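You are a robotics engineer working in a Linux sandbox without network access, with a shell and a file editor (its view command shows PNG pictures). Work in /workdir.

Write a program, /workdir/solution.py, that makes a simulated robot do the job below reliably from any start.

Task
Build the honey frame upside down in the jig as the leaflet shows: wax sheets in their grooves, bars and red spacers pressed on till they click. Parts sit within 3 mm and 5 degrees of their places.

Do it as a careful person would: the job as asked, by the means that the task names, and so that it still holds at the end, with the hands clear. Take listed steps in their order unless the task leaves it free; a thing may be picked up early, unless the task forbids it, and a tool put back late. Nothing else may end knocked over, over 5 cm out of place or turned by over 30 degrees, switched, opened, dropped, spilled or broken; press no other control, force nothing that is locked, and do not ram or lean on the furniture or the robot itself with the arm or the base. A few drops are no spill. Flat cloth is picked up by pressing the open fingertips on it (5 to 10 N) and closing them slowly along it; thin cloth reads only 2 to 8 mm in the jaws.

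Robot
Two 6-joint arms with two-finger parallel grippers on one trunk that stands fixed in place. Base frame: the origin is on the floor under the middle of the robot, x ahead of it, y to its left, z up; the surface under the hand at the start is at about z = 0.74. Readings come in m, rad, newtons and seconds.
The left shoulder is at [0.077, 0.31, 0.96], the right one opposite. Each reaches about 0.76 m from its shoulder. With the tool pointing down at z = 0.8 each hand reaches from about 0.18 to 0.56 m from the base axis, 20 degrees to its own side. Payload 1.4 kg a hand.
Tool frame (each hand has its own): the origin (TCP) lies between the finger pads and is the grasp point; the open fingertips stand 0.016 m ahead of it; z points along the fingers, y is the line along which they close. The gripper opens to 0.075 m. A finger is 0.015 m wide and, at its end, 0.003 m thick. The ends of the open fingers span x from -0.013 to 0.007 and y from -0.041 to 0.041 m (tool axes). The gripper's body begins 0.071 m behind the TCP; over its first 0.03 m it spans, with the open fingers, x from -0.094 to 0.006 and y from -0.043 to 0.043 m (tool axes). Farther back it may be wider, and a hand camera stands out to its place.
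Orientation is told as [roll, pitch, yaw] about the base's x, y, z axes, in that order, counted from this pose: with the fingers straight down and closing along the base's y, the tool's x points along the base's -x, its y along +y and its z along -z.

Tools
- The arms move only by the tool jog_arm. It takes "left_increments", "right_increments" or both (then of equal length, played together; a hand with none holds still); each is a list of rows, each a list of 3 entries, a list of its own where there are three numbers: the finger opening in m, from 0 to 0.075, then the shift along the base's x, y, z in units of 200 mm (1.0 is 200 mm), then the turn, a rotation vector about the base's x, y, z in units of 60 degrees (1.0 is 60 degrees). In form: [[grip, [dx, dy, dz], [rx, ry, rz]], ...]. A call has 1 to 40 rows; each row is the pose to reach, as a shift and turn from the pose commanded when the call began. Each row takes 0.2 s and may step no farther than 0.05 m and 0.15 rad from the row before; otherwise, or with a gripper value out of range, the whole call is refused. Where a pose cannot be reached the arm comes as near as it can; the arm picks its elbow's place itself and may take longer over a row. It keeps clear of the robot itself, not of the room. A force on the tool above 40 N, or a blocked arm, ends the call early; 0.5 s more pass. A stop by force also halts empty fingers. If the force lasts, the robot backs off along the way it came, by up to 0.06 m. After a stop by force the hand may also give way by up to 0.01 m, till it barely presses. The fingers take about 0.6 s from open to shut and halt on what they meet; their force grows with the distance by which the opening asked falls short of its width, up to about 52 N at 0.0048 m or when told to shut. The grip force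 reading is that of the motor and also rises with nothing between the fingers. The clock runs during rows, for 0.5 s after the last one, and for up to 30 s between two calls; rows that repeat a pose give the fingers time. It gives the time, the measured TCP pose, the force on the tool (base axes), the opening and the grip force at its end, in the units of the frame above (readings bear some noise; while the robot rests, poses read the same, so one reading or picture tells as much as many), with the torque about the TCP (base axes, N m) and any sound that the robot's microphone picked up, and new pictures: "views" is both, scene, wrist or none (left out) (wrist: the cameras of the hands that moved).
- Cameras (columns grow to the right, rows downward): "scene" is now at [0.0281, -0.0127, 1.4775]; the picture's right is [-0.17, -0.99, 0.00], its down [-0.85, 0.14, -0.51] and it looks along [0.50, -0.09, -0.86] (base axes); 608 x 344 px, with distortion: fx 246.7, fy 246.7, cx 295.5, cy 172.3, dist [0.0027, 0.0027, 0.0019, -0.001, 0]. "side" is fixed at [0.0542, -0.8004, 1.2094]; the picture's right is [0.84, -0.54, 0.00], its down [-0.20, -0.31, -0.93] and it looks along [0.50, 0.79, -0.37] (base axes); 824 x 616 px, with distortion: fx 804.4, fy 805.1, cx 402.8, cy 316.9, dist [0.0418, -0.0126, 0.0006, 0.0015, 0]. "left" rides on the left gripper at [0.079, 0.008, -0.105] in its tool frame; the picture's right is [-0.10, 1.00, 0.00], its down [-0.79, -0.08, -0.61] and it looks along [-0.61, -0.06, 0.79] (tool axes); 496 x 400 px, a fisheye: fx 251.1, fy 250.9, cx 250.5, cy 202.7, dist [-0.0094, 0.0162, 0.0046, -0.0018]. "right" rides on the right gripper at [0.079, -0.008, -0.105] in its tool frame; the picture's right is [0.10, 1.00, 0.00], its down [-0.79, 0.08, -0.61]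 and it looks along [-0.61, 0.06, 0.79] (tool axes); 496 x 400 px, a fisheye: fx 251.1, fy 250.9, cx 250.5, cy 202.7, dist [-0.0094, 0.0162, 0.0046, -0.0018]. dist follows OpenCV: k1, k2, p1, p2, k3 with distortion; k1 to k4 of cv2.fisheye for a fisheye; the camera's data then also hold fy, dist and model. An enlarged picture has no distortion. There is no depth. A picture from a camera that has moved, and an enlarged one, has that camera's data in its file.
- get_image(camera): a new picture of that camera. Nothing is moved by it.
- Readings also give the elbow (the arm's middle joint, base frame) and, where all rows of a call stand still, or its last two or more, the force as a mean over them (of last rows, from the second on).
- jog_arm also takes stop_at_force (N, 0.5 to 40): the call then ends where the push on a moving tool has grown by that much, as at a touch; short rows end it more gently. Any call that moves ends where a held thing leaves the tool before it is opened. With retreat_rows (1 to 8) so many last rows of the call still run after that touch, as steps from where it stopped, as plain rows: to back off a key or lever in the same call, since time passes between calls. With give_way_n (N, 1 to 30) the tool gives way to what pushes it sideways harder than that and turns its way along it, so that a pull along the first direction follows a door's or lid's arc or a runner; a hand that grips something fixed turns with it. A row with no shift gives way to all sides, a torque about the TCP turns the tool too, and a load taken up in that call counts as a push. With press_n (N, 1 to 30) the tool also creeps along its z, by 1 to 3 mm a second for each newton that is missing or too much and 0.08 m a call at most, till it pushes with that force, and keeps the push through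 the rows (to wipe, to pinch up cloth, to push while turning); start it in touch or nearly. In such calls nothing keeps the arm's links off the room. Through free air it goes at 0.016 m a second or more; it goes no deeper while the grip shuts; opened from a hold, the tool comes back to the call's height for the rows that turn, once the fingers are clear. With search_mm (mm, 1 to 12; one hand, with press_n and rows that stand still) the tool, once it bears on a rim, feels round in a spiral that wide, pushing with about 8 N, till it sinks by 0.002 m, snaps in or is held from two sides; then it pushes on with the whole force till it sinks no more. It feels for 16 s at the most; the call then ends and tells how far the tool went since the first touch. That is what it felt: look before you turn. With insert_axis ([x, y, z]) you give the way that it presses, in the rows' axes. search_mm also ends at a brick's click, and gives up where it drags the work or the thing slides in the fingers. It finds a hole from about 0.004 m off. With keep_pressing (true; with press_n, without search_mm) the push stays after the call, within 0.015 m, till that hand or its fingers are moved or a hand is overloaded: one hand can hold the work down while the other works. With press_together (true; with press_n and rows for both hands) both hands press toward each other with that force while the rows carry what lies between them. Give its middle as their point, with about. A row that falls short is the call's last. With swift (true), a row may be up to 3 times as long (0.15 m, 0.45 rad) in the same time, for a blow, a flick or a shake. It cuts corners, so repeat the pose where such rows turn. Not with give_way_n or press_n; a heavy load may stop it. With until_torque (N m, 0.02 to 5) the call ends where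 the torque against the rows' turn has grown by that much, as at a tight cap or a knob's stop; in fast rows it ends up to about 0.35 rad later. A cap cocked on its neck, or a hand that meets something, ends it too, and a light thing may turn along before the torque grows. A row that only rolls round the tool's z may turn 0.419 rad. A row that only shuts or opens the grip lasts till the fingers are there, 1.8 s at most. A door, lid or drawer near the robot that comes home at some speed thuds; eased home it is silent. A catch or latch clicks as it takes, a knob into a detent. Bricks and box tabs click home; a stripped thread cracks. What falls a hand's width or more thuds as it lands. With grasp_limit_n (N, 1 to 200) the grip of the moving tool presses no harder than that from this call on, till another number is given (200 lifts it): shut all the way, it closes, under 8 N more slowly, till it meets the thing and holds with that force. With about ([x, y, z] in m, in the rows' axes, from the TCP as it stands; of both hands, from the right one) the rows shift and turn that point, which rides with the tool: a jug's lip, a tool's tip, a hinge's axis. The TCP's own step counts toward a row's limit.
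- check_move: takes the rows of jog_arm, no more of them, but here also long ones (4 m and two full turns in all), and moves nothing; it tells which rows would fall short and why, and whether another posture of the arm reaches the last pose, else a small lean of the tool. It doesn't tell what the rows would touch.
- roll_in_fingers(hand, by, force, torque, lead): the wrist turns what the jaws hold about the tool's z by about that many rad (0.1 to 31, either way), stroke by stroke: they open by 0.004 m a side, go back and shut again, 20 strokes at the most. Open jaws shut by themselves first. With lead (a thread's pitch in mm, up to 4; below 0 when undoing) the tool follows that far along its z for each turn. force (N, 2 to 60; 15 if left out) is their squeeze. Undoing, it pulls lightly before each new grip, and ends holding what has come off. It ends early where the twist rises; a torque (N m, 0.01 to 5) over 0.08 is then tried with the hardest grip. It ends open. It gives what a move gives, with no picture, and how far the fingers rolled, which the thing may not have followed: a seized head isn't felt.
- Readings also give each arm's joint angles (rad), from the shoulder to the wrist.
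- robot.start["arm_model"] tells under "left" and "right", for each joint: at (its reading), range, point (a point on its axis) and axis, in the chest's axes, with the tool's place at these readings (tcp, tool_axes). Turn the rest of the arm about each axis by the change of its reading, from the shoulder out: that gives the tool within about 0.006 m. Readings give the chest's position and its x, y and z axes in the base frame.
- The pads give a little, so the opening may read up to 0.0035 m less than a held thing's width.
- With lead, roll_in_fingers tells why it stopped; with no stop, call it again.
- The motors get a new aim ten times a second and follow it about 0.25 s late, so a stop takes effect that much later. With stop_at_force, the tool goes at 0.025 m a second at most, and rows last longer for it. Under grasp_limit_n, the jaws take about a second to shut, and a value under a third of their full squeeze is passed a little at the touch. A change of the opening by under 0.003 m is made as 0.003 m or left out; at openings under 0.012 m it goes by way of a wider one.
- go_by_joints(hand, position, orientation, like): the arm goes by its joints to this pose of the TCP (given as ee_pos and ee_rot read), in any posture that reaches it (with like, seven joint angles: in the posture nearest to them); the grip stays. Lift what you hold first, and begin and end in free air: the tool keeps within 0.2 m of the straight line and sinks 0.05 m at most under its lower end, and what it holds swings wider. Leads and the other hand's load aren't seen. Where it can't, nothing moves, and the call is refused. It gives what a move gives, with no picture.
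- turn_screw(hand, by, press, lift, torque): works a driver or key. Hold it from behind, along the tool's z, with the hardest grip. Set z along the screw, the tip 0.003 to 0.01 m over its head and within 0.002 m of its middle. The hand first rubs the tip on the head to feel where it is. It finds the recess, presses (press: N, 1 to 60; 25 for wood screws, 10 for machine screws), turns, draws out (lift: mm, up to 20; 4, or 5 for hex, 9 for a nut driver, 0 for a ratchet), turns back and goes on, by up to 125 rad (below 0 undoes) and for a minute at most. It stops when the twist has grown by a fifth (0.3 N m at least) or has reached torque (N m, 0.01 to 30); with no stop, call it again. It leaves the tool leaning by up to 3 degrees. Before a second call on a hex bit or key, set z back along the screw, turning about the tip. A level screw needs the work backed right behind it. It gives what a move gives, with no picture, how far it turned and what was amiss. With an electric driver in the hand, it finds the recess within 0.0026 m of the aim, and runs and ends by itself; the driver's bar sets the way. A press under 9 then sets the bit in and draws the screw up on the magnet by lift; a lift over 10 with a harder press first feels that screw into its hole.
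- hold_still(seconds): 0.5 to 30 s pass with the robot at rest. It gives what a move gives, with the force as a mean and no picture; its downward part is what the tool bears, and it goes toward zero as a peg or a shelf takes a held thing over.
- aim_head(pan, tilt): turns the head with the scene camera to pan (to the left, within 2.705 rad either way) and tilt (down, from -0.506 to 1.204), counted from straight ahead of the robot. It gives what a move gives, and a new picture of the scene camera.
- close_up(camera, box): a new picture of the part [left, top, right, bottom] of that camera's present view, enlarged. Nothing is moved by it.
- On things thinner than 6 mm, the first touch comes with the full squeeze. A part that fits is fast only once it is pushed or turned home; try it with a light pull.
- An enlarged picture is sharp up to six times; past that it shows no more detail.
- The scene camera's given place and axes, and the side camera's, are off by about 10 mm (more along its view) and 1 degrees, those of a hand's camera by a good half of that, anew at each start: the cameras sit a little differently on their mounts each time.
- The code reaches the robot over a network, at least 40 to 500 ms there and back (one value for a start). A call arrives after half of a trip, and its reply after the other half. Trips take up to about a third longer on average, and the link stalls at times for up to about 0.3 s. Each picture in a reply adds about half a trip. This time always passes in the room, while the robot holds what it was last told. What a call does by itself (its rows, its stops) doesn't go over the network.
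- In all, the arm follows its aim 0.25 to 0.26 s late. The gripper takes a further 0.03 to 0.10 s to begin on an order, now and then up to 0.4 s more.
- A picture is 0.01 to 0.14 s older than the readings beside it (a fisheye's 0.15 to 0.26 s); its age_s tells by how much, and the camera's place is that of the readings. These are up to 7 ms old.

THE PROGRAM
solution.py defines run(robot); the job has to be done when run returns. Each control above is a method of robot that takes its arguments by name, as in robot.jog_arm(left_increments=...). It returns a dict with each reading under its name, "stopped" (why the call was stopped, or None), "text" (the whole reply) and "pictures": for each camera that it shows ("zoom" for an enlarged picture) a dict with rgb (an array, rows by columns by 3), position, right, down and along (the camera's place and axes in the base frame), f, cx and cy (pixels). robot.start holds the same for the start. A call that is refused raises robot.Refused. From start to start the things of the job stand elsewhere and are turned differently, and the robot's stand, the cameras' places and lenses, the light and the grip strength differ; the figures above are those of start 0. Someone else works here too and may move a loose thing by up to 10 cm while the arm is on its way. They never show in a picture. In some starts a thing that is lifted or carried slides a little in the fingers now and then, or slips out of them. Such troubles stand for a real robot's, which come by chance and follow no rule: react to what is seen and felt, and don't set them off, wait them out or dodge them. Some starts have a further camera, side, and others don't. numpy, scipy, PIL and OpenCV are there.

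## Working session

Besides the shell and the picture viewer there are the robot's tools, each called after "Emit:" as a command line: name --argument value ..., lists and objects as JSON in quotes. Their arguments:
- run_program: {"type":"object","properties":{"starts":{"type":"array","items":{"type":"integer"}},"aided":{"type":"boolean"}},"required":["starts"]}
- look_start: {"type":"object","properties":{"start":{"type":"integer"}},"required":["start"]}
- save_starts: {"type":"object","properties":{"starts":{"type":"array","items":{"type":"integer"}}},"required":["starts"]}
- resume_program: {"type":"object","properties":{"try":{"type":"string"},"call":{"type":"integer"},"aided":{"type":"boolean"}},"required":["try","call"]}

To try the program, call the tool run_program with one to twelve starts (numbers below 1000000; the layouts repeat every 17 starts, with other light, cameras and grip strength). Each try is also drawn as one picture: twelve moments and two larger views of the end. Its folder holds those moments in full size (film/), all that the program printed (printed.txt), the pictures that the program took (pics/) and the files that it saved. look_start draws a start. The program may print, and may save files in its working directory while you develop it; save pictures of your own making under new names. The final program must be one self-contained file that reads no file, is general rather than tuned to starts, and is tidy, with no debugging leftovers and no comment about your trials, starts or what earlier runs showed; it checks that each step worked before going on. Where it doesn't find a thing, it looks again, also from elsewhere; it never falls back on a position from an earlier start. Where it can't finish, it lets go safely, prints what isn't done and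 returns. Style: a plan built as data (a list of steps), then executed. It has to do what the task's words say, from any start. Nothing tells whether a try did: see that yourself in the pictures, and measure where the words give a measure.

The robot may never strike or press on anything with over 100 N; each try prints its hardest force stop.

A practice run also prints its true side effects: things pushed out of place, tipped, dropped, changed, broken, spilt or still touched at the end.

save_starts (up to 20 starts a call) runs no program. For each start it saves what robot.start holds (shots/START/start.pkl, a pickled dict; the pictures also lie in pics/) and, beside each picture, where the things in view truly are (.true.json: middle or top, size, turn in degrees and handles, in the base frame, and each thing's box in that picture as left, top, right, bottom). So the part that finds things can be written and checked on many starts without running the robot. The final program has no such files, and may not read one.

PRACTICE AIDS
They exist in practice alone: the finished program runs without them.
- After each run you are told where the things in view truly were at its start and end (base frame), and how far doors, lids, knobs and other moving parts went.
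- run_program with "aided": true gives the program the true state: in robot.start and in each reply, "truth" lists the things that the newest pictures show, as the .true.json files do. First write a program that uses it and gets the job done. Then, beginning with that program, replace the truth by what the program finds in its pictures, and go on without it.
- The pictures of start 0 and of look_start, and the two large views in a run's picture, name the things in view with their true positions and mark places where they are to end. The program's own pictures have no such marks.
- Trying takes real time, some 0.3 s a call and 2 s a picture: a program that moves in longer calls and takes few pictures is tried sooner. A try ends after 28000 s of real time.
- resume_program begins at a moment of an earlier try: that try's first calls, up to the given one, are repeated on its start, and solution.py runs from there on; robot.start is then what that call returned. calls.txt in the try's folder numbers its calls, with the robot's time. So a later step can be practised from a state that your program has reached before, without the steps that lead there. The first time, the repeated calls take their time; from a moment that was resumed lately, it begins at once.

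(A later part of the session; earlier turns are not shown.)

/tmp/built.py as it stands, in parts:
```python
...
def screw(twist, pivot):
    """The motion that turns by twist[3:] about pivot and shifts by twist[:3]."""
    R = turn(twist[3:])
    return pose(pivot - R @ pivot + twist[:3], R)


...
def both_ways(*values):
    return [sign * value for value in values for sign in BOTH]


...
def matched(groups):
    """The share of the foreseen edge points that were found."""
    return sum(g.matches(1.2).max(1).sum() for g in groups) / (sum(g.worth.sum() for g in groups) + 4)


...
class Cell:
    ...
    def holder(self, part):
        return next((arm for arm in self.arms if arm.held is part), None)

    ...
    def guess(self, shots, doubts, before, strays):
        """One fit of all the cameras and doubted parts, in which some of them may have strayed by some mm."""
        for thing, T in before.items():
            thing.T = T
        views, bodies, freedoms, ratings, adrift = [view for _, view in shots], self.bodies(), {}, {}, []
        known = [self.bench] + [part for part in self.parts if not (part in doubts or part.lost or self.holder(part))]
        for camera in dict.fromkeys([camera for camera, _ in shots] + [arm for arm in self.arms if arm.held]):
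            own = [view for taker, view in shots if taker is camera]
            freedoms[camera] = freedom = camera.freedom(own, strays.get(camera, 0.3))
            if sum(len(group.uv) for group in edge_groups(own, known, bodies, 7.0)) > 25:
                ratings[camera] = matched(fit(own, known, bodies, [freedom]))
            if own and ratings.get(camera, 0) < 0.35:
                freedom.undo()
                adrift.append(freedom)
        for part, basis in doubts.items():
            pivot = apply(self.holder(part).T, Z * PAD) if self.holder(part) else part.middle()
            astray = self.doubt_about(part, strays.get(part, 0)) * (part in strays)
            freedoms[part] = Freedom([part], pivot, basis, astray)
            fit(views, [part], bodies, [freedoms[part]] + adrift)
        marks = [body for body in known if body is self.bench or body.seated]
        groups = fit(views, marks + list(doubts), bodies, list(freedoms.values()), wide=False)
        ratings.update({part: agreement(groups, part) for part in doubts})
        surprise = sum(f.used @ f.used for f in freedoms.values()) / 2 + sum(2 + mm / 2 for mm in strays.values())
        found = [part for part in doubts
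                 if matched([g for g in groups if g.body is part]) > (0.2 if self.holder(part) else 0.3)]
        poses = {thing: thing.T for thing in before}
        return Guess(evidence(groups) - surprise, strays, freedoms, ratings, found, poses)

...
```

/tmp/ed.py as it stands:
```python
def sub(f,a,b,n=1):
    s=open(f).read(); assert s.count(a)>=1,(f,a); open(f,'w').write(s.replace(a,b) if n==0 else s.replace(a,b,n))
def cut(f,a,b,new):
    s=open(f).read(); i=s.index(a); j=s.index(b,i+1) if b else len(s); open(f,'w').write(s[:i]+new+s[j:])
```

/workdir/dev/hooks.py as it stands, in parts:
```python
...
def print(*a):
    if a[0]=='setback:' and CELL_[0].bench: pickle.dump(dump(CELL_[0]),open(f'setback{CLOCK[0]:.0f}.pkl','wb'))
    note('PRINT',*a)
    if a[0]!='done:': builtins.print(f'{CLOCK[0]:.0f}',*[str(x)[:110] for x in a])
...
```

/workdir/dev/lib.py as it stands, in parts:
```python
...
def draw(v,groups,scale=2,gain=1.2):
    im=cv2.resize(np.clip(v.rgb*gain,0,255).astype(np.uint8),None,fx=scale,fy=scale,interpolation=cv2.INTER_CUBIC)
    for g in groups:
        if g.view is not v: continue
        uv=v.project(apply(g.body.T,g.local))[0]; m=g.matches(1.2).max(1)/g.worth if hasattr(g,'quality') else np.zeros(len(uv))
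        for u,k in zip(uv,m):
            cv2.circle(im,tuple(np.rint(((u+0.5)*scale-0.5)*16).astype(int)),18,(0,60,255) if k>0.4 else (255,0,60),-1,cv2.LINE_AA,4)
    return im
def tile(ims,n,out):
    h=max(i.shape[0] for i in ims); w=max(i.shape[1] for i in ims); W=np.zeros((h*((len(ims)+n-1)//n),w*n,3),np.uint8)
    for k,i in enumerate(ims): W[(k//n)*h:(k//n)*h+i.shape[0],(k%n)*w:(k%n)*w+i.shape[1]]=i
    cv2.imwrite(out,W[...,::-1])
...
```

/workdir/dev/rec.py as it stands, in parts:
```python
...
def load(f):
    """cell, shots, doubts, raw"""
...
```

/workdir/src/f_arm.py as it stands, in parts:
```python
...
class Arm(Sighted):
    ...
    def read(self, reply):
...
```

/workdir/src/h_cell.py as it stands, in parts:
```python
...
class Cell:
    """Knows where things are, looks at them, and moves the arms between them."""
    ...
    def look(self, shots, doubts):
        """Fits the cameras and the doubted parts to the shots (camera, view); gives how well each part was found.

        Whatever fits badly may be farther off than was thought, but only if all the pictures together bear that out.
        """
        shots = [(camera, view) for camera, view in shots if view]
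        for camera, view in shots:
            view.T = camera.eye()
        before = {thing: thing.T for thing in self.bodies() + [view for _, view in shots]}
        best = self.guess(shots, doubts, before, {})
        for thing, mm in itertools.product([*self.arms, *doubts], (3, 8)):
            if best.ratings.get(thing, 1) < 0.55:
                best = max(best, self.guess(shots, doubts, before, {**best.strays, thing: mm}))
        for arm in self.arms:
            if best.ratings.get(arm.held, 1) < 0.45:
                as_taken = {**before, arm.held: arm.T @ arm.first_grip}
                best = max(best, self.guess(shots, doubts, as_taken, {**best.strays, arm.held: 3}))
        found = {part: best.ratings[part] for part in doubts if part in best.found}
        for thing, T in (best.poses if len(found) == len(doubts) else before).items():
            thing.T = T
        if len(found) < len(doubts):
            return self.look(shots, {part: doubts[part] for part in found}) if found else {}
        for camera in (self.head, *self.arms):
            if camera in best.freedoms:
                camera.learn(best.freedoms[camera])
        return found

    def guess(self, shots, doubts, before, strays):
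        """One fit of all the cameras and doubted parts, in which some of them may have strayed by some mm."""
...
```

```bash
cd /workdir; cat src/c_vision.py
```

```text
# ---------------------------------------------------------------- seeing

class View:
    """One picture with the pose of its camera."""

    def __init__(self, picture, T=None):
        self.rgb = np.asarray(picture["rgb"])[..., :3]
        self.smooth = cv2.GaussianBlur(self.rgb.astype(np.float32), (0, 0), 0.8)
        self.size = vec(self.rgb.shape[1], self.rgb.shape[0])
        self.f = vec(picture["f"], picture.get("fy", picture["f"]))
        self.centre = vec(picture["cx"], picture["cy"]) - 0.5
        self.fisheye = picture.get("model") == "fisheye"
        self.dist = np.r_[np.asarray(picture.get("dist", ()), float), np.zeros(5)][:5]
        axes = np.array([picture[k] for k in ("right", "down", "along")], float).T
        self.told = pose(picture["position"], Rotation.from_matrix(axes).as_matrix())
        self.T = self.told.copy() if T is None else T.copy()

    def project(self, points):
        """Pixels of points in space, and whether each lies in the picture."""
        p = (np.atleast_2d(points) - self.T[:3, 3]) @ self.T[:3, :3]
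        k = self.dist
        if self.fisheye:
            r = np.maximum(np.hypot(p[:, 0], p[:, 1]), 1e-9)
            angle = np.arctan2(r, p[:, 2])
            a = np.minimum(angle, 1.3) ** 2
            q = p[:, :2] * (angle * (1 + a * (k[0] + a * (k[1] + a * (k[2] + a * k[3])))) / r)[:, None]
            ok = angle < 1.0
        else:
            q = p[:, :2] / np.maximum(p[:, 2:], 1e-3)
            ok = (p[:, 2] > 1e-3) & (np.abs(q).max(1) < 2.5)
            x, y = np.clip(q, -3, 3).T
            a = x * x + y * y
            q = q * (1 + a * (k[0] + a * (k[1] + a * k[4])))[:, None] + np.c_[
                2 * k[2] * x * y + k[3] * (a + 2 * x * x), k[2] * (a + 2 * y * y) + 2 * k[3] * x * y]
        uv = q * self.f + self.centre
        return uv, ok & (uv > 3).all(1) & (uv < self.size - 4).all(1)

    def shows(self, point):
        return np.abs(self.project(point)[0] / self.size - 0.5).max() < 0.44

    def rays(self, uv):
        """Directions in space of pixels."""
        q = ((np.atleast_2d(uv) - self.centre) / self.f).reshape(-1, 1, 2)
        if self.fisheye:
            q = cv2.fisheye.undistortPoints(q, np.eye(3), self.dist[:4])
        elif self.dist.any():
            q = cv2.undistortPoints(q, np.eye(3), self.dist)
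        return unit(np.c_[q.reshape(-1, 2), np.ones(len(q))]) @ self.T[:3, :3].T

    def colours(self, uv):
        flat = uv.reshape(len(uv), -1, 2).astype(np.float32)
        found = cv2.remap(self.smooth, flat, None, cv2.INTER_LINEAR, borderMode=cv2.BORDER_REPLICATE)
        return found.reshape(*uv.shape[:-1], 3)


def tint(rgb):
    """Log brightness and two log colour ratios; their steps do not depend on the light."""
    r, g, b = np.moveaxis(np.log(np.asarray(rgb, np.float32) + 4), -1, 0)
    return np.stack([(r + g + b) / 3, 1.8 * (r - g), 1.2 * (g - b)], -1)


MATERIALS, TINTS = list(LOOKS), np.array(list(LOOKS.values()))
UNKNOWN, MASK = MATERIALS.index("unknown"), MATERIALS.index("mask")


def cast(origin, rays, bodies):
    """Distance, material and surface normal at the first hit of each ray."""
    far = np.where(rays[:, 2] < -1e-3, (TABLE_Z - origin[2]) / np.minimum(rays[:, 2], -1e-3), 9.0)
    ground = origin + rays * far[:, None]
    bare = (far < 9) & (ground[:, 0] > 0.2) & (ground[:, 0] < 0.70) & (np.abs(ground[:, 1]) < 0.65)
    material = np.where(bare, MATERIALS.index("table"), UNKNOWN)
    normal = np.tile(Z, (len(rays), 1))
    for body in bodies:
        R = body.T[:3, :3]
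        o, local = (origin - body.T[:3, 3]) @ R, rays @ R
        for piece in body.pieces:
            towards = piece.middle - o
            near = np.flatnonzero(towards @ towards - np.maximum(local @ towards, 0) ** 2 < piece.radius ** 2)
            if not len(near):
                continue
            slope = local[near] @ piece.planes[:, :3].T
            t = -(piece.planes[:, :3] @ o + piece.planes[:, 3]) / np.where(slope == 0, 1e-12, slope)
            entries = np.where(slope < 0, t, -9)
            enter, leave = entries.max(1), np.where(slope >= 0, t, 9).min(1)
            hit = (enter < leave) & (enter > 0) & (enter < far[near])
            k = near[hit]
            far[k], material[k] = enter[hit], MATERIALS.index(piece.material)
            normal[k] = piece.planes[entries[hit].argmax(1), :3] @ R.T
    return far, material, normal


class Edges:
    """Points on the visible edges of a body in a view, with the picture's steps across each."""

    def __init__(self, view, body, bodies, spacing=5.0):
        self.view, self.body = view, body
        eye = view.T[:3, 3]
        a, b = apply(body.T, body.ends[:, 0]), apply(body.T, body.ends[:, 1])
        span = np.linalg.norm(np.cross(b - a, unit(a + b - 2 * eye)), axis=1)
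        pixels = span * view.f[0] / np.maximum(np.linalg.norm((a + b) / 2 - eye, axis=1), 0.1)
        counts = np.where(pixels < 5, 0, np.clip(np.sqrt(pixels * 30) / spacing, 1, 40)).astype(int)
        self.edge = np.repeat(np.arange(len(a)), counts)
        part = (np.arange(len(self.edge)) - np.repeat(np.cumsum(counts) - counts, counts) + 1) / (counts[self.edge] + 1)
        self.local = body.ends[self.edge, 0] + part[:, None] * np.diff(body.ends, axis=1)[self.edge, 0]
        points = apply(body.T, self.local)
        self.uv, inside = view.project(points)
        along = unit(view.project(points + unit(b - a)[self.edge] * 1e-4)[0] - self.uv)
        self.across = np.c_[-along[:, 1], along[:, 0]]
        self.keep(inside & (points[:, 2] > TABLE_Z + 1.5 * MM) & (np.linalg.norm(points - eye, axis=1) > 0.045))
        self.expected = np.zeros((len(self.uv), 3))
        if len(self.uv):
            self.foresee(bodies)

    def keep(self, which):
        for name in ("edge", "local", "uv", "across", "expected"):
            if hasattr(self, name):
                setattr(self, name, getattr(self, name)[which])

    def foresee(self, bodies):
        """Keeps the points where two different surfaces meet and works out the step between them."""
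        eye, n = self.view.T[:3, 3], len(self.uv)
        uv = np.concatenate([self.uv + k * self.across for k in (-2.2, -0.2, 0.2, 2.2)])
        far, material, normal = cast(eye, self.view.rays(uv), bodies)
        far, material, normal = far.reshape(4, n), material.reshape(4, n), normal.reshape(4, n, 3)
        distance = np.linalg.norm(apply(self.body.T, self.local) - eye, axis=1)
        seen = np.abs(far[1:3].min(0) - distance) < 1.0 * MM + distance / self.view.f[0]
        shade = TINTS[material]
        shade[..., 0] += 0.45 * (np.maximum(normal[..., 2], -0.3) - 1)
        same = material[1:] == material[:-1]
        flat = same & ((normal[1:] * normal[:-1]).sum(-1) > 0.97)
        alone = np.where(same[1], flat[0] & flat[2], same[0] & same[2])
        self.expected = shade[2] - shade[1]
        for palm in (body for body in bodies if body.name == "palm" and isinstance(self.body, Part)):
            inside = apply(inverse(palm.T) @ self.body.T, self.local)
            self.expected[((inside > SHADE[0]) & (inside < SHADE[1])).all(1)] = np.nan
        self.keep(seen & ~flat[1] & alone & (material != MASK).all(0))

    def measure(self, reach):
        """Finds the steps within reach pixels of each point and rates how well they suit it."""
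        t = np.arange(-reach - 3, reach + 4, dtype=float)
        line = self.uv[:, None] + t[None, :, None] * self.across[:, None]
        along = np.c_[self.across[:, 1], -self.across[:, 0]][:, None]
        colour = sum(self.view.colours(line + k * along) for k in (-1.5, 0, 1.5)) / 3
        steep = np.linalg.norm(colour[:, 2:] - colour[:, :-2], axis=2)
        before, here, after = steep[:, 1:-3], steep[:, 2:-2], steep[:, 3:-1]
        tints = tint(colour)
        step = tints[:, 5:-1] - tints[:, 1:-5]
        strength = np.linalg.norm(step, axis=2)
        size = np.linalg.norm(self.expected, axis=1)[:, None]
        vague = ~(size > 0.12)
        agree = (unit(step) * unit(np.nan_to_num(self.expected))[:, None]).sum(2)
        quality = (np.where(vague, 0.35, np.clip((agree - 0.3) / 0.5, 0, 1))
                   * np.minimum(strength / np.where(vague, 0.2, 0.4 * size), 1) ** 2)
        framed = ((line > 2) & (line < self.view.size - 3)).all(2)[:, 3:-3]
        quality *= (here >= before) & (here > after) & (here > 3) & framed
        offset = t[3:-3] + 0.5 * (after - before) / np.maximum(2 * here - before - after, 1e-6)
        best = np.argsort(-quality, axis=1)[:, :3 + reach // 6]
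        self.quality, self.offset = (np.take_along_axis(v, best, 1) for v in (quality, offset))
        self.worth = np.where(vague[:, 0], 0.35, 1.0)
        self.share = 1 / np.sqrt(np.maximum(np.bincount(self.edge)[self.edge] / 3, 1))

    def slide(self):
        """How far each point has moved across its edge since it was measured."""
        return ((self.view.project(apply(self.body.T, self.local))[0] - self.uv) * self.across).sum(1)

    def slopes(self, freedoms):
        """Pixels across the edge for a unit of each freedom."""
        points = apply(self.body.T, self.local)
        uv = self.view.project(points)[0]
        nudged = [self.view.project(points + axis * 1e-5)[0] for axis in np.eye(3)]
        g = np.stack([((moved - uv) * self.across).sum(1) for moved in nudged], 1) * 1e5
        return np.hstack([((self.body in f.movers) - (self.view in f.movers))
                          * np.c_[g, np.cross(points - f.pivot, g)] @ f.basis for f in freedoms])

    def matches(self, width):
        return self.quality * np.exp(-0.5 * ((self.slide()[:, None] - self.offset) / width) ** 2)


class Freedom:
    """A way in which views and bodies may be off together; basis holds one twist per unit of doubt."""

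    def __init__(self, movers, pivot, *doubts):
        self.movers, self.pivot = list(movers), np.array(pivot, float)
        twists = np.hstack([np.diag(d) if np.ndim(d) == 1 else d for d in doubts])
        axes, sizes, _ = np.linalg.svd(twists, full_matrices=False)
        self.basis = (axes * sizes)[:, sizes > 1e-9]
        self.used = np.zeros(self.basis.shape[1])
        self.spread, self.motion = self.basis @ self.basis.T, np.eye(4)

    def move(self, step):
        motion = screw(self.basis @ step, self.pivot)
        self.used, self.motion = self.used + step, motion @ self.motion
        for mover in self.movers:
            mover.T = motion @ mover.T

    def undo(self):
        back, self.used, self.motion = inverse(self.motion), 0 * self.used, np.eye(4)
        for mover in self.movers:
            mover.T = back @ mover.T


def doubt(mm, degrees):
    return np.r_[np.broadcast_to(mm, 3) * MM, np.broadcast_to(degrees, 3) * DEG]


def turned(T, sizes):
    """A doubt that is given along the axes of T."""
    return np.kron(np.eye(2), T[:3, :3]) * sizes


def move_all(freedoms, step):
    for f, part in zip(freedoms, np.split(step, np.cumsum([len(f.used) for f in freedoms]))):
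        f.move(part)


def search(groups, freedoms, reach):
    """Tries many poses at once and moves to the one at which most edges match."""
    J = np.vstack([g.slopes(freedoms) for g in groups]).astype(np.float32)
    used = np.concatenate([f.used for f in freedoms])
    weight = np.concatenate([g.share for g in groups]).astype(np.float32)
    t = np.arange(-reach - 1, reach + 2)
    rows = np.arange(len(J)) * len(t)
    centres, spread = np.zeros((1, len(used))), np.eye(len(used))
    for width in (reach / 6, reach / 9, reach / 14, reach / 22, reach / 35, 1.0):
        width = max(width, 1.0)
        table = np.vstack([(g.quality[..., None] * np.exp(-0.5 * ((t - g.offset[..., None]) / width) ** 2)).max(1)
                           for g in groups]).astype(np.float32)
        table[:, [0, -1]] = 0
        trials = centres[DICE.integers(len(centres), size=2500)] + DICE.normal(size=(2500, len(used))) @ spread
        trials = np.vstack([centres, trials])
        at = np.clip(np.rint(trials.astype(np.float32) @ J.T).astype(np.int32) + reach + 1, 0, len(t) - 1)
        score = table.ravel()[at + rows] @ weight - 0.004 * weight.sum() * ((trials + used) ** 2).sum(1)
        centres = trials[np.argsort(-score)[:25]]
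        stiffness = np.eye(len(used)) * 4 + J.T @ J / (len(J) * (0.45 * width) ** 2)
        spread = np.linalg.cholesky(np.linalg.inv(stiffness)).T
    move_all(freedoms, centres[0])


def settle(groups, freedoms, widths):
    """Least squares on the nearest suitable steps."""
    for width in widths:
        H = np.eye(sum(len(f.used) for f in freedoms))
        pull = -np.concatenate([f.used for f in freedoms])
        for g in groups:
            J, match = g.slopes(freedoms), g.matches(width)
            match = match / (match.sum(1, keepdims=True) + 0.15)
            weight = g.share * g.worth / (0.6 * width) ** 2
            H += J.T @ (J * (weight * match.sum(1))[:, None])
            pull += J.T @ (weight * (match * (g.offset - g.slide()[:, None])).sum(1))
        move_all(freedoms, np.linalg.solve(H, pull))
    cover, k = np.linalg.inv(H), 0
    for f in freedoms:
        n = len(f.used)
        f.spread = f.basis @ cover[k:k + n, k:k + n] @ f.basis.T
        k += n


def edge_groups(views, targets, bodies, spacing=5.0):
    groups = (Edges(v, b, bodies, spacing) for v in views for b in targets)
    return [g for g in groups if len(g.uv)]


def fit(views, targets, bodies, freedoms, wide=True):
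    """Moves the freedoms till the targets' edges lie on the pictures' edges; gives the matches."""
    if wide:
        groups = edge_groups(views, targets, bodies, 7.0)
        if groups:
            swing = np.concatenate([np.linalg.norm(g.slopes(freedoms), axis=1) for g in groups])
            reach = int(np.clip(2.5 * np.percentile(swing, 85), 8, 110))
            for g in groups:
                g.measure(reach)
            search(groups, freedoms, reach)
            settle(groups, freedoms, (3.0, 2.0, 1.5) if reach > 25 else (1.5,))
    for widths in ((2.2, 1.6, 1.2), (1.2, 0.9, 0.8)):
        groups = edge_groups(views, targets, bodies)
        for g in groups:
            g.measure(7)
        settle(groups, freedoms, widths)
    return groups


def evidence(groups):
    """Roughly the log odds that the pictures show what is foreseen."""
    return sum(g.share @ (1.8 * g.matches(1.2).max(1) - 0.8 * g.worth) for g in groups)


def matched(groups):
    """The share of the foreseen edge points that were found."""
    return sum(g.matches(1.2).max(1).sum() for g in groups) / (sum(g.worth.sum() for g in groups) + 4)


def agreement(groups, body):
    """How well a body was found; the way in which it might most easily lie shifted counts most."""
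    groups = [g for g in groups if g.body is body]
    if not groups:
        return 0.0
    found, worth = np.concatenate([g.matches(1.2).max(1) for g in groups]), np.concatenate([g.worth for g in groups])
    shifts = [Freedom([body], body.T[:3, 3], axis) for axis in np.hsplit(turned(body.T, doubt(1, 0))[:, :3], 3)]
    facing = unit(np.vstack([g.slopes(shifts) for g in groups])) ** 2
    overall = matched(groups)
    return min(overall, ((found @ facing + 3 * overall) / (worth @ facing + 3)).min())
```

```bash
cd /workdir/src; cp -r /workdir/src /tmp/src_bak_2325; grep -n "def both_ways" -A3 *.py; cat > /tmp/e1.py <<'EOF'
exec(open('/tmp/ed.py').read())
sub('h_cell.py','''        for arm in self.arms:
            if best.ratings.get(arm.held, 1) < 0.45:
                as_taken = {**before, arm.held: arm.T @ arm.first_grip}
                best = max(best, self.guess(shots, doubts, as_taken, {**best.strays, arm.held: 3}))
''','''        for arm, swing in itertools.product(self.arms, (0, *both_ways(9, 18, 27, 36))):
            if best.ratings.get(arm.held, 1) < (0.25 if swing else 0.45):    # it may have swung between the pads
                grip = screw(np.r_[0, 0, 0, Y * swing * DEG], Z * PAD) @ arm.first_grip
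                strays = {**({} if swing else best.strays), arm.held: 3}
                best = max(best, self.guess(shots, doubts, {**before, arm.held: arm.T @ grip}, strays))
''')
EOF
python3 /tmp/e1.py
cat > /tmp/t151.py <<'EOF'
exec(open('/workdir/dev/rec.py').read())
import sys
g0=Cell.guess
def g(s,shots,doubts,before,strays):
    r=g0(s,shots,doubts,before,strays); print('   ',f'{r.odds:.0f}',{k.name:round(v,2) for k,v in r.ratings.items()},{k.name:v for k,v in strays.items()},len(r.found)); return r
Cell.guess=g
for f in sys.argv[1:]:
    c,shots,doubts,d=load(f); t=time.time()
    p=list(doubts)[0]; T=p.T.copy()
    r=c.look(shots,doubts)
    print(f,{k.name:round(v,2) for k,v in r.items()},gap(T,p.T)*np.array([1e3]*3+[57.3]*3),f'{time.time()-t:.1f}s')
EOF
cd /workdir; python3 /tmp/t151.py runs/040_start151/v05{6,8}.pkl runs/040_start151/v06{0,2,4}.pkl
```

```text
b_shapes.py:123:def both_ways(*values):
b_shapes.py-124-    return [sign * value for value in values for sign in BOTH]
b_shapes.py-125-
b_shapes.py-126-
    115 {'right': np.float64(0.62), 'left': np.float64(0.78), 'scene': np.float64(0.67), 'bottom bar': np.float64(0.04)} {} 0
    121 {'right': np.float64(0.62), 'left': np.float64(0.78), 'scene': np.float64(0.67), 'bottom bar': np.float64(0.04)} {'bottom bar': 3} 0
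    125 {'right': np.float64(0.62), 'left': np.float64(0.78), 'scene': np.float64(0.67), 'bottom bar': np.float64(0.09)} {'bottom bar': 8} 0
    118 {'right': np.float64(0.62), 'left': np.float64(0.77), 'scene': np.float64(0.67), 'bottom bar': np.float64(0.06)} {'bottom bar': 3} 1
    107 {'right': np.float64(0.62), 'left': np.float64(0.74), 'scene': np.float64(0.7), 'bottom bar': np.float64(0.05)} {'bottom bar': 3} 0
    144 {'right': np.float64(0.6), 'left': np.float64(0.76), 'scene': np.float64(0.72), 'bottom bar': np.float64(0.13)} {'bottom bar': 3} 0
    129 {'right': np.float64(0.63), 'left': np.float64(0.76), 'scene': np.float64(0.71), 'bottom bar': np.float64(0.08)} {'bottom bar': 3} 0
    191 {'right': np.float64(0.61), 'left': np.float64(0.73), 'scene': np.float64(0.77), 'bottom bar': np.float64(0.4)} {'bottom bar': 3} 1
runs/040_start151/v056.pkl {'bottom bar': np.float64(0.4)} [  0.36   8.33 -22.21  23.86   1.24   0.32] 7.1s
    62 {'right': np.float64(0.57), 'left': np.float64(0.79), 'scene': np.float64(0.51), 'bottom bar': np.float64(0.06)} {} 0
    56 {'right': np.float64(0.57), 'left': np.float64(0.79), 'scene': np.float64(0.51), 'bottom bar': np.float64(0.06)} {'bottom bar': 3} 0
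    -6 {'right': np.float64(0.57), 'left': np.float64(0.79), 'scene': np.float64(0.51), 'bottom bar': np.float64(0.05)} {'bottom bar': 8} 0
    52 {'right': np.float64(0.57), 'left': np.float64(0.78), 'scene': np.float64(0.51), 'bottom bar': np.float64(0.05)} {'bottom bar': 3} 0
    44 {'right': np.float64(0.57), 'left': np.float64(0.78), 'scene': np.float64(0.52), 'bottom bar': np.float64(0.06)} {'bottom bar': 3} 1
    -6 {'right': np.float64(0.57), 'left': np.float64(0.76), 'scene': np.float64(0.54), 'bottom bar': np.float64(0.13)} {'bottom bar': 3} 0
    24 {'right': np.float64(0.56), 'left': np.float64(0.77), 'scene': np.float64(0.56), 'bottom bar': np.float64(0.04)} {'bottom bar': 3} 0
    -12 {'right': np.float64(0.57), 'left': np.float64(0.68), 'scene': np.float64(0.61), 'bottom bar': np.float64(0.17)} {'bottom bar': 3} 1
    -29 {'right': np.float64(0.56), 'left': np.float64(0.78), 'scene': np.float64(0.55), 'bottom bar': np.float64(0.04)} {'bottom bar': 3} 0
    23 {'right': np.float64(0.57), 'left': np.float64(0.69), 'scene': np.float64(0.58), 'bottom bar': np.float64(0.42)} {'bottom bar': 3} 1
    -25 {'right': np.float64(0.57), 'left': np.float64(0.74), 'scene': np.float64(0.55), 'bottom bar': np.float64(0.07)} {'bottom bar': 3} 0
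    -13 {'right': np.float64(0.56), 'left': np.float64(0.72), 'scene': np.float64(0.58), 'bottom bar': np.float64(0.07)} {'bottom bar': 3} 0
runs/040_start151/v058.pkl {} [0. 0. 0. 0. 0. 0.] 10.2s
    139 {'right': np.float64(0.66), 'left': np.float64(0.79), 'scene': np.float64(0.55), 'bottom bar': np.float64(0.05)} {} 1
    136 {'right': np.float64(0.66), 'left': np.float64(0.79), 'scene': np.float64(0.55), 'bottom bar': np.float64(0.04)} {'bottom bar': 3} 0
    135 {'right': np.float64(0.66), 'left': np.float64(0.79), 'scene': np.float64(0.55), 'bottom bar': np.float64(0.05)} {'bottom bar': 8} 1
    131 {'right': np.float64(0.66), 'left': np.float64(0.77), 'scene': np.float64(0.55), 'bottom bar': np.float64(0.06)} {'bottom bar': 3} 1
    117 {'right': np.float64(0.66), 'left': np.float64(0.76), 'scene': np.float64(0.56), 'bottom bar': np.float64(0.08)} {'bottom bar': 3} 0
    128 {'right': np.float64(0.65), 'left': np.float64(0.78), 'scene': np.float64(0.58), 'bottom bar': np.float64(0.05)} {'bottom bar': 3} 1
    116 {'right': np.float64(0.66), 'left': np.float64(0.75), 'scene': np.float64(0.57), 'bottom bar': np.float64(0.11)} {'bottom bar': 3} 0
    238 {'right': np.float64(0.66), 'left': np.float64(0.72), 'scene': np.float64(0.63), 'bottom bar': np.float64(0.53)} {'bottom bar': 3} 1
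runs/040_start151/v060.pkl {'bottom bar': np.float64(0.53)} [  1.05   6.04 -23.39  23.69   1.17   0.43] 7.8s
    107 {'right': np.float64(0.63), 'left': np.float64(0.78), 'scene': np.float64(0.57), 'bottom bar': np.float64(0.04)} {} 1
    109 {'right': np.float64(0.63), 'left': np.float64(0.78), 'scene': np.float64(0.57), 'bottom bar': np.float64(0.05)} {'bottom bar': 3} 1
    110 {'right': np.float64(0.63), 'left': np.float64(0.78), 'scene': np.float64(0.57), 'bottom bar': np.float64(0.06)} {'bottom bar': 8} 1
    98 {'right': np.float64(0.63), 'left': np.float64(0.71), 'scene': np.float64(0.56), 'bottom bar': np.float64(0.05)} {'bottom bar': 3} 1
    84 {'right': np.float64(0.63), 'left': np.float64(0.67), 'scene': np.float64(0.57), 'bottom bar': np.float64(0.06)} {'bottom bar': 3} 0
    109 {'right': np.float64(0.63), 'left': np.float64(0.71), 'scene': np.float64(0.61), 'bottom bar': np.float64(0.07)} {'bottom bar': 3} 0
    89 {'right': np.float64(0.63), 'left': np.float64(0.67), 'scene': np.float64(0.57), 'bottom bar': np.float64(0.1)} {'bottom bar': 3} 0
    191 {'right': np.float64(0.64), 'left': np.float64(0.63), 'scene': np.float64(0.64), 'bottom bar': np.float64(0.61)} {'bottom bar': 3} 1
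runs/040_start151/v062.pkl {'bottom bar': np.float64(0.61)} [ -0.14   2.19 -26.39  19.81   3.99   1.13] 7.5s
    119 {'right': np.float64(0.65), 'left': np.float64(0.75), 'scene': np.float64(0.56), 'bottom bar': np.float64(0.11)} {} 1
    115 {'right': np.float64(0.65), 'left': np.float64(0.75), 'scene': np.float64(0.56), 'bottom bar': np.float64(0.16)} {'bottom bar': 3} 1
    110 {'right': np.float64(0.65), 'left': np.float64(0.75), 'scene': np.float64(0.56), 'bottom bar': np.float64(0.09)} {'bottom bar': 8} 1
    98 {'right': np.float64(0.65), 'left': np.float64(0.71), 'scene': np.float64(0.56), 'bottom bar': np.float64(0.08)} {'bottom bar': 3} 0
    78 {'right': np.float64(0.67), 'left': np.float64(0.68), 'scene': np.float64(0.56), 'bottom bar': np.float64(0.04)} {'bottom bar': 3} 0
    180 {'right': np.float64(0.66), 'left': np.float64(0.72), 'scene': np.float64(0.6), 'bottom bar': np.float64(0.53)} {'bottom bar': 3} 1
runs/040_start151/v064.pkl {'bottom bar': np.float64(0.53)} [ -1.07   0.62 -27.9   16.77   5.2    0.95] 5.6s
```

```bash
cd /workdir; cat > /tmp/t151b.py <<'EOF'
exec(open('/workdir/dev/rec.py').read())
import sys
g0=Cell.guess; ev0=evidence; L=[None]
def evidence(groups): L[0]=groups; return ev0(groups)
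def g(s,shots,doubts,before,strays):
    r=g0(s,shots,doubts,before,strays); G=L[0]; p=list(doubts)[0]
    print('   ',f'{r.odds:.0f}',f'part {ev0([x for x in G if x.body is p]):.0f} rest {ev0([x for x in G if x.body is not p]):.0f}',{k.name:round(float(f.used@f.used/2),1) for k,f in r.freedoms.items()},round(float(r.ratings[p]),2),gap(T,p.T)*np.array([1e3]*3+[57.3]*3))
    if r.ratings[p]>0.3: tile([draw(v,G,1) for _,v in shots],4,'/tmp/sw.jpg')
    return r
Cell.guess=g
for f in sys.argv[1:]:
    c,shots,doubts,d=load(f); t=time.time()
    p=list(doubts)[0]; T=p.T.copy()
    r=c.look(shots,doubts)
EOF
python3 /tmp/t151b.py runs/040_start151/v058.pkl
```

```text
    59 part -33 rest 116 {'right': 2.4, 'left': 0.5, 'scene': 20.4, 'bottom bar': 0.8} 0.06 [ 0.86  0.51 -0.77 -0.69 -0.78 -0.46]
    58 part -31 rest 116 {'right': 2.3, 'left': 0.5, 'scene': 20.3, 'bottom bar': 0.6} 0.06 [ 0.89  0.59 -0.79 -0.68 -0.8  -0.45]
    -11 part -51 rest 131 {'right': 2.4, 'left': 1.0, 'scene': 79.5, 'bottom bar': 3.0} 0.05 [  0.2   10.98 -17.24  13.67   0.63  -1.51]
    55 part -32 rest 119 {'right': 2.5, 'left': 0.4, 'scene': 19.9, 'bottom bar': 5.5} 0.06 [ 0.88  1.1  -1.09 -0.83  0.88 -0.61]
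    45 part -27 rest 116 {'right': 2.5, 'left': 0.4, 'scene': 30.3, 'bottom bar': 7.4} 0.06 [ 0.35  3.57 -0.69 -0.82  1.07 -0.59]
    -0 part -42 rest 118 {'right': 2.2, 'left': 0.9, 'scene': 67.3, 'bottom bar': 1.9} 0.05 [ -0.35   3.76 -12.27  15.3    5.06   0.27]
    21 part -41 rest 114 {'right': 2.5, 'left': 0.4, 'scene': 39.5, 'bottom bar': 5.5} 0.05 [ -0.45  -4.31  -1.25 -11.57   4.12  -0.82]
    -17 part -30 rest 131 {'right': 2.3, 'left': 11.4, 'scene': 98.7, 'bottom bar': 1.9} 0.17 [  1.21   2.65 -15.48  19.91   4.59  -0.15]
    -33 part -56 rest 123 {'right': 2.2, 'left': 0.5, 'scene': 91.8, 'bottom bar': 1.6} 0.04 [  2.14   4.4   15.21 -28.13   4.21   0.77]
    30 part 10 rest 143 {'right': 2.1, 'left': 11.0, 'scene': 100.8, 'bottom bar': 5.1} 0.43 [  1.97   6.17 -23.01  24.18   2.99   0.79]
    -22 part -41 rest 121 {'right': 2.0, 'left': 0.8, 'scene': 95.2, 'bottom bar': 0.7} 0.05 [  1.45   6.91  22.28 -37.5    4.24   0.42]
    2 part -23 rest 141 {'right': 2.2, 'left': 12.1, 'scene': 94.2, 'bottom bar': 4.0} 0.15 [  2.21   9.86 -23.6   28.77   4.59   1.24]
```

```bash
cd /workdir; python3 - <<'EOF'
import glob,re
rows=[]
for f in sorted(glob.glob('runs/03[5-9]_*/log.txt')+glob.glob('runs/040_*/log.txt')):
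    for l in open(f):
        m=re.match(r'\s*([\d.]+) (v\d+) .*\| ([a-z ]+?) (NOT )?([\d.]+) ([\d.]+)/(\d+) ',l)
        if m and not m.group(4): rows.append((float(m.group(5)),float(m.group(6)),f.split('/')[1],m.group(2),m.group(3),m.group(7)))
rows.sort(); print(len(rows))
for r in rows[:50]: print(r)
print(sum(r[0]<0.25 for r in rows))
EOF
```

```text
3116
(0.05, 0.23, '040_start151', 'v061', 'bottom bar', '125')
(0.05, 0.24, '040_start151', 'v060', 'bottom bar', '131')
(0.05, 0.25, '040_start151', 'v063', 'bottom bar', '128')
(0.05, 0.26, '040_start151', 'v062', 'bottom bar', '127')
(0.12, 0.24, '040_start151', 'v064', 'bottom bar', '123')
(0.14, 0.58, '037_start102', 'v025', 'side bar', '73')
(0.15, 0.43, '038_start20', 'v026', 'spacer', '31')
(0.17, 0.46, '040_start147', 'v023', 'side bar', '27')
(0.2, 0.43, '037_start113', 'v022', 'side bar', '25')
(0.24, 0.29, '039_start84', 'v084', 'top bar', '383')
(0.25, 0.29, '039_start84', 'v085', 'top bar', '370')
(0.25, 0.4, '036_start92', 'v048', 'bottom bar', '156')
(0.25, 0.45, '039_start84', 'v061', 'top bar', '130')
(0.26, 0.39, '040_start151', 'v065', 'bottom bar', '153')
(0.27, 0.37, '039_start84', 'v086', 'top bar', '441')
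(0.28, 0.42, '036_start88', 'v014', 'side bar', '20')
(0.28, 0.58, '037_start105', 'v023', 'side bar', '53')
(0.29, 0.42, '040_start154', 'v011', 'side bar', '72')
(0.29, 0.47, '040_start151', 'v080', 'side bar', '117')
(0.3, 0.43, '037_start133', 'v037', 'side bar', '45')
(0.3, 0.53, '040_start154', 'v012', 'side bar', '38')
(0.3, 0.55, '039_start80', 'v013', 'side bar', '47')
(0.31, 0.34, '035_start77', 'v046', 'top bar', '358')
(0.31, 0.43, '040_start141', 'v017', 'side bar', '122')
(0.31, 0.48, '036_start89', 'v014', 'side bar', '17')
(0.31, 0.54, '036_start98', 'v021', 'side bar', '49')
(0.32, 0.35, '035_start77', 'v044', 'top bar', '292')
(0.32, 0.42, '036_start88', 'v051', 'spacer', '62')
(0.32, 0.43, '036_start96', 'v029', 'side bar', '58')
(0.32, 0.46, '036_start88', 'v048', 'spacer', '68')
(0.32, 0.54, '037_start102', 'v054', 'bottom bar', '157')
(0.32, 0.55, '040_start151', 'v025', 'side bar', '128')
(0.33, 0.35, '035_start77', 'v042', 'top bar', '290')
(0.33, 0.46, '036_start91', 'v023', 'side bar', '16')
(0.33, 0.48, '036_start97', 'v013', 'side bar', '20')
(0.33, 0.51, '037_start118', 'v013', 'side bar', '15')
(0.33, 0.78, '036_start94', 'v032', 'wax sheet', '34')
(0.33, 0.99, '036_start96', 'v070', 'wax sheet', '2')
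(0.33, 1.0, '040_start145', 'v067', 'wax sheet', '2')
(0.34, 0.38, '037_start102', 'v003', 'bottom bar', '38')
(0.34, 0.38, '039_start84', 'v083', 'top bar', '290')
(0.34, 0.49, '037_start116', 'v025', 'side bar', '39')
(0.34, 0.52, '040_start152', 'v016', 'side bar', '20')
(0.34, 0.57, '035_start80', 'v013', 'side bar', '49')
(0.34, 0.59, '040_start152', 'v022', 'side bar', '61')
(0.34, 0.61, '040_start148', 'v015', 'side bar', '17')
(0.34, 0.61, '040_start156', 'v062', 'spacer', '48')
(0.34, 0.62, '040_start141', 'v015', 'side bar', '78')
(0.34, 0.66, '037_start102', 'v026', 'side bar', '70')
(0.35, 0.45, '040_start148', 'v045', 'bottom bar', '127')
10
```

```bash
cd /workdir/src; cat > /tmp/e2.py <<'EOF'
exec(open('/tmp/ed.py').read())
sub('h_cell.py','''        found = [part for part in doubts
                 if matched([g for g in groups if g.body is part]) > (0.2 if self.holder(part) else 0.3)]
''','''        found = [part for part in doubts if ratings[part] > 0.1
                 and matched([g for g in groups if g.body is part]) > (0.2 if self.holder(part) else 0.3)]
''')
EOF
python3 /tmp/e2.py; cd /workdir; cp solution.py /tmp/dev_driver.py; cat solution.py; cat tools/build.py; python3 tools/build.py /tmp/built.py; wc -l /tmp/built.py; awk 'length>120' /tmp/built.py; python3 -c "import ast;ast.parse(open('/tmp/built.py').read())"; cat src/i_hold.py
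```

```text
exec(open('/workdir/dev/lib.py').read()); exec(open('/workdir/dev/hooks.py').read())
SETBACKS=14
import glob,sys,ast
s=''.join(open(f).read() for f in sorted(glob.glob('/workdir/src/[a-y]_*.py')))
ast.parse(s); out=sys.argv[1] if len(sys.argv)>1 else '/workdir/solution.py'
open(out,'w').write(s); L=s.split('\n'); print(len(L),'lines, longest',max(map(len,L)),'over 120:',sum(len(l)>120 for l in L))
2252 lines, longest 120 over 120: 0
2251 /tmp/built.py


# ---------------------------------------------------------------- choosing how to hold a part

@dataclass(eq=False)
class Berth:
    """A pose in which a part lies or is to lie, and how high it has to be lifted to be free there."""
    T: np.ndarray
    entry: float
    final: bool = False
    aloft: bool = False          # it goes from one hand to the other here
    taker: np.ndarray = None     # the room which that other hand needs


@dataclass(eq=False)
class Hold:
    arm: Arm
    tool: np.ndarray     # the tool's pose in the part's frame
    width: float         # 0 if the shut fingers only push on it
    cost: float


def gape(width):
    """How far the fingers are open as they go for a hold of that width."""
    return width + 0.022 if width else 0.0


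DETOUR = 1.1    # the price of changing the hold on the way
REGRIP = 1.2    # the price of having to take hold anew to press a part home
AWKWARD = 2.0   # the price above which a spacer is rather dragged nearer first
REPEAT = 0.5    # the price of going for a part in a way that has been tried before


class Holds:
    """Many ways to hold a part that lies at T, as tool poses in its frame, with a width and a price for each.

    The pads may meet it askew; once lifted it lies flat against them, and the tool has the settled pose.
    """

    def __init__(self, part, T, skewed=True):
        up, options = T[2, :3], []
        skews = [(0, 0)] + skewed * {RED: [(twist, 0) for twist in both_ways(10, 20)], SIDE: [], WAX: []}.get(
            part.kind, [(0, skew) for skew in both_ways(6, 11, 15, 18, 21, 24, 27)])
        angles = np.array([(*skew, lean) for skew in skews for lean in range(-95, 96, 5)]) * DEG
        for (point, axis, width), sign in itertools.product(part.kind.holds, BOTH):
            if abs(axis @ up) > 0.72:
                continue
            close = sign * axis
            down = unit(close * (close @ up) - up)
            tools, settled = np.tile(pose(vec(*point) * MM), (2, len(angles), 1, 1))
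            square = np.c_[np.cross(close, down), close, down]
            for poses, turns in ((tools, angles), (settled, angles * Z)):
                poses[:, :3, :3] = square @ Rotation.from_euler("ZXY", turns).as_matrix()
            tips = np.array([(x, y * (width / 2 + 2), 16 - PAD / MM, 1000) for x in (-4.1, 7) for y in BOTH]) * MM
            rise = np.maximum(TABLE_Z + 1.5 * MM - ((T @ tools)[:, 2] @ tips.T).min(1), 0)[:, None] * up
            tools[:, :3, 3] += rise
            settled[:, :3, 3] += rise
            options.append((tools @ pose(-Z * PAD), settled @ pose(-Z * PAD), np.full(len(angles), width * MM),
                            1.5 * np.abs(angles[:, :2]).sum(1) + 12 * angles[:, 1] ** 4 + 0.1 * angles[:, 2] ** 2))
        self.tools, self.settled, self.widths, self.prices = map(np.concatenate, zip(*options))
        self.pads = (self.tools @ (0, 0, PAD, 1))[:, :3]

    def reach(self, arm, source, berth):
        """For each hold, the price of reaching it at the source and at the berth."""
        return (tightness(arm, source.T @ self.tools, source),
                np.min([tightness(arm, berth.T @ twin @ self.settled, berth) for twin in TWINS], axis=0))


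class Pokes:
    """Many ways to set the shut fingertips on a spot of a part's upper side, in the form of Holds."""

    def __init__(self, part, spot, lean=35):
        tools = aimed(spot, range(0, 360, 20), range(5, lean + 1, 10), range(0, 360, 20), 0.0) @ place(-1.5, 0, -16)
        tools[:, 2, 3] += np.abs(tools[:, 2, :2]) @ vec(5.5, 2.8) * MM
        self.tools = self.settled = inverse(part.T) @ tools
        self.widths, self.prices = np.zeros(len(tools)), 1 + tools[:, 2, 2]


def holds_between(part, source, berth):
    if source.aloft:
        holds = Holds(part, berth.T, skewed=False)
        holds.prices += 4 * (part.bounds[1][2] - holds.pads[:, 2])
    else:
        holds = Holds(part, source.T)
    holds.prices += 2 * np.linalg.norm(np.cross(holds.pads - part.centre, source.T[2, :3]), axis=1)
    return holds


def tightness(arm, T, berth):
    """The price of tool poses for being near the joints' ends, in a berth and above it; fine work needs more room."""
    least = np.minimum(arm.slack(T), arm.slack(shifted(T, Z * (berth.entry + 0.012))))
    lack = np.maximum((0.27 if berth.final or berth.aloft else 0.17) - least, 0)
    return np.where(least < 0.03, np.inf, 16 * lack ** 2 + 6 * np.maximum(lack - 0.11, 0))


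def nearness(free):
    return np.inf if free < 4 * MM else 60 * max(0.009 - free, 0)


def crowding(arm, room, T, opening, load):
    """The price of a tool pose for being near things, for a low camera, and for bringing the links near the load."""
    q = arm.joints(T)
    free = min(arm.clearance(room, q, opening, enough=0.02, grace=8 * MM),
               apart(load, link_balls(arm.placed_links(q))) - 0.02)
    return nearness(free) + 100 * max(0.02 - camera_height(T), 0)


def weakness(arm, T, point, newtons):
    """The price of pushing down at a point with the tool at T, which the soft wrist joints may not manage."""
    effort = newtons / arm.might(arm.joints(T), point)
    return 0.35 * effort + 5 * max(effort - 0.85, 0)


def letting_go(arm, room, part, tool, width, berth):
    """The price of the best way to bring a part so held into a berth, and the pose in which it is then let go."""
    best = np.inf, None
    for twin in TWINS:
        end = berth.T @ twin
        price = tightness(arm, end @ tool, berth)
        if berth.final and part.kind.presses and price < best[0]:
            price += min(weakness(arm, end @ tool, apply(end @ tool, Z * PAD), part.kind.newtons), REGRIP)
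        if berth.taker is not None and price < best[0]:
            price += nearness(apart(hand_balls(end @ tool, width + 0.014), berth.taker) - 0.012)
        for short in np.arange(0, 0.071 if part.kind is WAX and berth.final else 0.001, 0.01):
            if price + 8 * short < best[0]:
                T = shifted(end, Z * short)
                cost = price + 8 * short + crowding(arm, room, T @ tool, width + 0.012, part.balls(T))
                best = min(best, (cost, T), key=lambda option: option[0])
    return best


def cheapest(cell, arms, part, T, holds, bounds, sequel, limit=np.inf):
    """The hold on a part at T that costs least with what follows.

    bounds(arm) gives the cost of reaching each hold, and one that its sequel cannot beat.
    """
    itself, best = Room([Body("part", part.pieces)]), None
    loose = Room([TRUNK] + [other for other in cell.parts if other is not part and other.lies_loose()])
    for arm in arms:
        room, (first, least) = cell.room(arm, without=[part], alone=True), bounds(arm)
        first = first + holds.prices
        for k in np.argsort(first + least)[:800]:
            tool, width = holds.tools[k], holds.widths[k]
            if first[k] + least[k] >= limit:
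                break
            if itself.clearance(placed(tool, HAND_BALLS), floor=-np.inf) < 0.012:
                continue
            repeats = sum(taker is arm and np.linalg.norm(gap(U, T @ tool) * (1, 1, 1, 0.05, 0.05, 0.05)) < 0.018
                          for taker, U in part.tried)
            cost = first[k] + crowding(arm, room, T @ tool, gape(width), part.balls(T)) + REPEAT * repeats
            cost += 40 * (0.014 - loose.clearance(hand_balls(T @ tool, gape(width)), 0.014, floor=-np.inf))
            cost += sequel(arm, holds.settled[k], width) if cost + least[k] < limit else np.inf
            if cost < limit:
                best, limit = Hold(arm, tool, width, cost), cost
    return best


def hold_to_carry(cell, arms, part, source, berth, limit=np.inf):
    """The best hold by which one of the arms takes the part from the source (None: its hand) to the berth, or None."""
    rooms = {arm: cell.room(arm, without=[part], alone=True) for arm in arms}
    for room in rooms.values():
        room.balls = None

    def sequel(arm, tool, width):
        return letting_go(arm, rooms[arm], part, tool, width, berth)[0]

    if source is None:
        arm = cell.holder(part)
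        cost = sequel(arm, inverse(arm.grip), arm.width) if arm in arms else np.inf
        return Hold(arm, inverse(arm.grip), arm.width, cost) if cost < limit else None
    holds = holds_between(part, source, berth)
    return cheapest(cell, arms, part, source.T, holds, lambda arm: holds.reach(arm, source, berth), sequel, limit)


def hold_to_press(cell, part, point, poke):
    """The best way to push a point of the part down, holding it or with shut fingers, or None."""
    holds = Pokes(part, apply(part.T, point)) if poke else Holds(part, part.T, skewed=False)
    seat = Berth(part.T, 0.01, final=True)
    if not poke:
        holds.prices += 12 * np.linalg.norm((holds.pads - point)[:, :2], axis=1)

    def bounds(arm):
        return tightness(arm, part.T @ holds.tools, seat), np.zeros(len(holds.tools))

    def sequel(arm, tool, _):
        return 2 * weakness(arm, part.T @ tool, apply(part.T @ tool, Z * PAD), part.kind.newtons)

    return cheapest(cell, cell.arms, part, part.T, holds, bounds, sequel)


def room_around(cell, part):
    return Room([TRUNK, cell.bench] + [other for other in cell.parts if other is not part])


def hold_to_drag(cell, part):
    """The best way to set the shut fingertips on a part, or None, and the shift that then takes it into the open."""
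    room, middle, lying = room_around(cell, part), part.middle(), Berth(part.T, 0.01)

    def merit(shift):
        free = [room.clearance(part.balls(shifted(part.T, shift * share)), floor=-np.inf) for share in (0.3, 0.6, 1)]
        return 3 * min(free) + free[-1] - 0.2 * np.linalg.norm((middle + shift - 0.42 * X) * (1, 0.3, 0))

    shift = max((turn(Z * angle * DEG) @ X * 0.04 for angle in range(0, 360, 30)), key=merit)
    holds = Pokes(part, middle + Z * (np.abs(part.T[2, :3]) @ part.size) / 2, lean=55)
    end, rooms = shifted(part.T, shift), {arm: cell.room(arm, without=[part], alone=True) for arm in cell.arms}

    def bounds(arm):
        return tightness(arm, part.T @ holds.tools, lying), tightness(arm, end @ holds.tools, lying)

    def sequel(arm, tool, width):
        return tightness(arm, end @ tool, lying) + crowding(arm, rooms[arm], end @ tool, width, part.balls(end))

    return cheapest(cell, cell.arms, part, part.T, holds, bounds, sequel), shift


def where_it_lies(cell, part):
    room = room_around(cell, part)
    for rise in np.arange(0.008, 0.141, 0.004):
        if room.clearance(part.balls(shifted(part.T, Z * rise))) > 3 * MM:
            break
    return Berth(part.T, rise)


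def stops_for(cell, part):
    """Berths on the free table before the jig, and in the air above it; a tumbled part may be turned anyhow."""
    spots = [apply(cell.bench.T, (x, y, 0)) for x in (-0.09, -0.13) for y in np.arange(-0.3, 0.31, 0.06)]
    if part.tumbled():
        lying = [(DICE.choice(spots), turn(Z * DICE.uniform(-np.pi, np.pi)) @ DICE.choice(part.kind.attitudes()))
                 for _ in range(150 * (part.kind is not WAX))]
        aloft = [(DICE.uniform((0.32, -0.08, 0.87), (0.36 + part.radius / 2, 0.08, 1.0)), R)
                 for R in Rotation.from_quat(DICE.normal(size=(150 * (part.kind is not RED), 4))).as_matrix()]
    else:
        yaws = {RED: range(0, 180, 30), TOP: (0,), BOTTOM: (0,)}.get(part.kind, ())
        lying = itertools.product(spots, [cell.bench.T[:3, :3] @ turn(Z * yaw * DEG) for yaw in yaws])
        middles = [vec(0.34, y, z) for y in (-0.07, 0, 0.07) for z in (0.87, 0.93)] * (part.kind in (SIDE, WAX))
        aloft = itertools.product(middles, [turn(Z * yaw * DEG) @ turn(lean * 30 * DEG)
                                            for yaw in range(0, 180, 45) for lean in (0 * X, *both_ways(X, Y))])
    room, stops = room_around(cell, part), []
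    for spot, R in lying:
        T = pose(spot + Z * (np.abs(R[2]) @ part.size) / 2 - R @ part.centre, R)
        if room.clearance(part.balls(T), floor=-np.inf) > 0.035 and cell.table.bare(apply(T, part.rim)):
            stops.append(Berth(T, 0.004))
    for middle, R in aloft:
        T = pose(middle - R @ part.centre, R)
        if room.clearance(part.balls(T)) > 0.03:
            stops.append(Berth(T, 0.0, aloft=True))
    return stops


def least_costs(cell, part, source, berth):
    """For each arm, a cost that no hold from source to berth can beat."""
    if source is None:
        return np.array([0 if arm.held is part else np.inf for arm in cell.arms])
    holds = holds_between(part, source, berth)
    return np.array([(holds.prices + sum(holds.reach(arm, source, berth))).min() for arm in cell.arms])


def next_leg(cell, part, source, seat):
    """Where to take the part next on its way to its seat, and by which hold; it changes hands between if that helps."""
    hold = hold_to_carry(cell, cell.arms, part, source, seat)
    best, limit, relays = (seat, hold), hold.cost - DETOUR if hold else 6.0, []
    for stop in stops_for(cell, part) if limit > 0 else ():
        first, onward = least_costs(cell, part, source, stop), least_costs(cell, part, stop, seat)
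        relays += [(first[i] + onward[j], first[i], stop, cell.arms[i], cell.arms[j])
                   for i, j in itertools.product((0, 1), (0, 1)) if i != j or not stop.aloft]
    for rank, (least, least_first, stop, giver, taker) in enumerate(sorted(relays, key=lambda option: option[0])):
        if least + (0.02 * rank if best[1] else 0) >= limit:
            break
        onward = hold_to_carry(cell, [taker], part, stop, seat, limit - least_first)
        if onward and stop.aloft:
            stop = Berth(stop.T, 0.0, aloft=True, taker=hand_balls(stop.T @ onward.tool, gape(onward.width)))
        first = onward and hold_to_carry(cell, [giver], part, source, stop, limit - onward.cost)
        if first:
            best, limit = (stop, first), first.cost + onward.cost - 0.15
    return best if best[1] else refuge(cell, part, source)


def refuge(cell, part, source=None):
    """Where a part can best be left, and by which hold, or None for both.

    That is the free table; what is in the hand may also go back where it was taken, or be let go a little too high.
    """
    berths, best = [stop for stop in stops_for(cell, part) if not stop.aloft], (None, None)
    berths += [part.source] * bool(part.source and not source)
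    for rise in (0,) if source else (0, 0.008, 0.016):
        for berth in [Berth(shifted(berth.T, Z * rise), berth.entry) for berth in berths]:
            hold = hold_to_carry(cell, cell.arms, part, source, berth, best[1].cost - 0.05 if best[1] else np.inf)
            best = (berth, hold) if hold else best
        if best[1]:
            break
    return best
```

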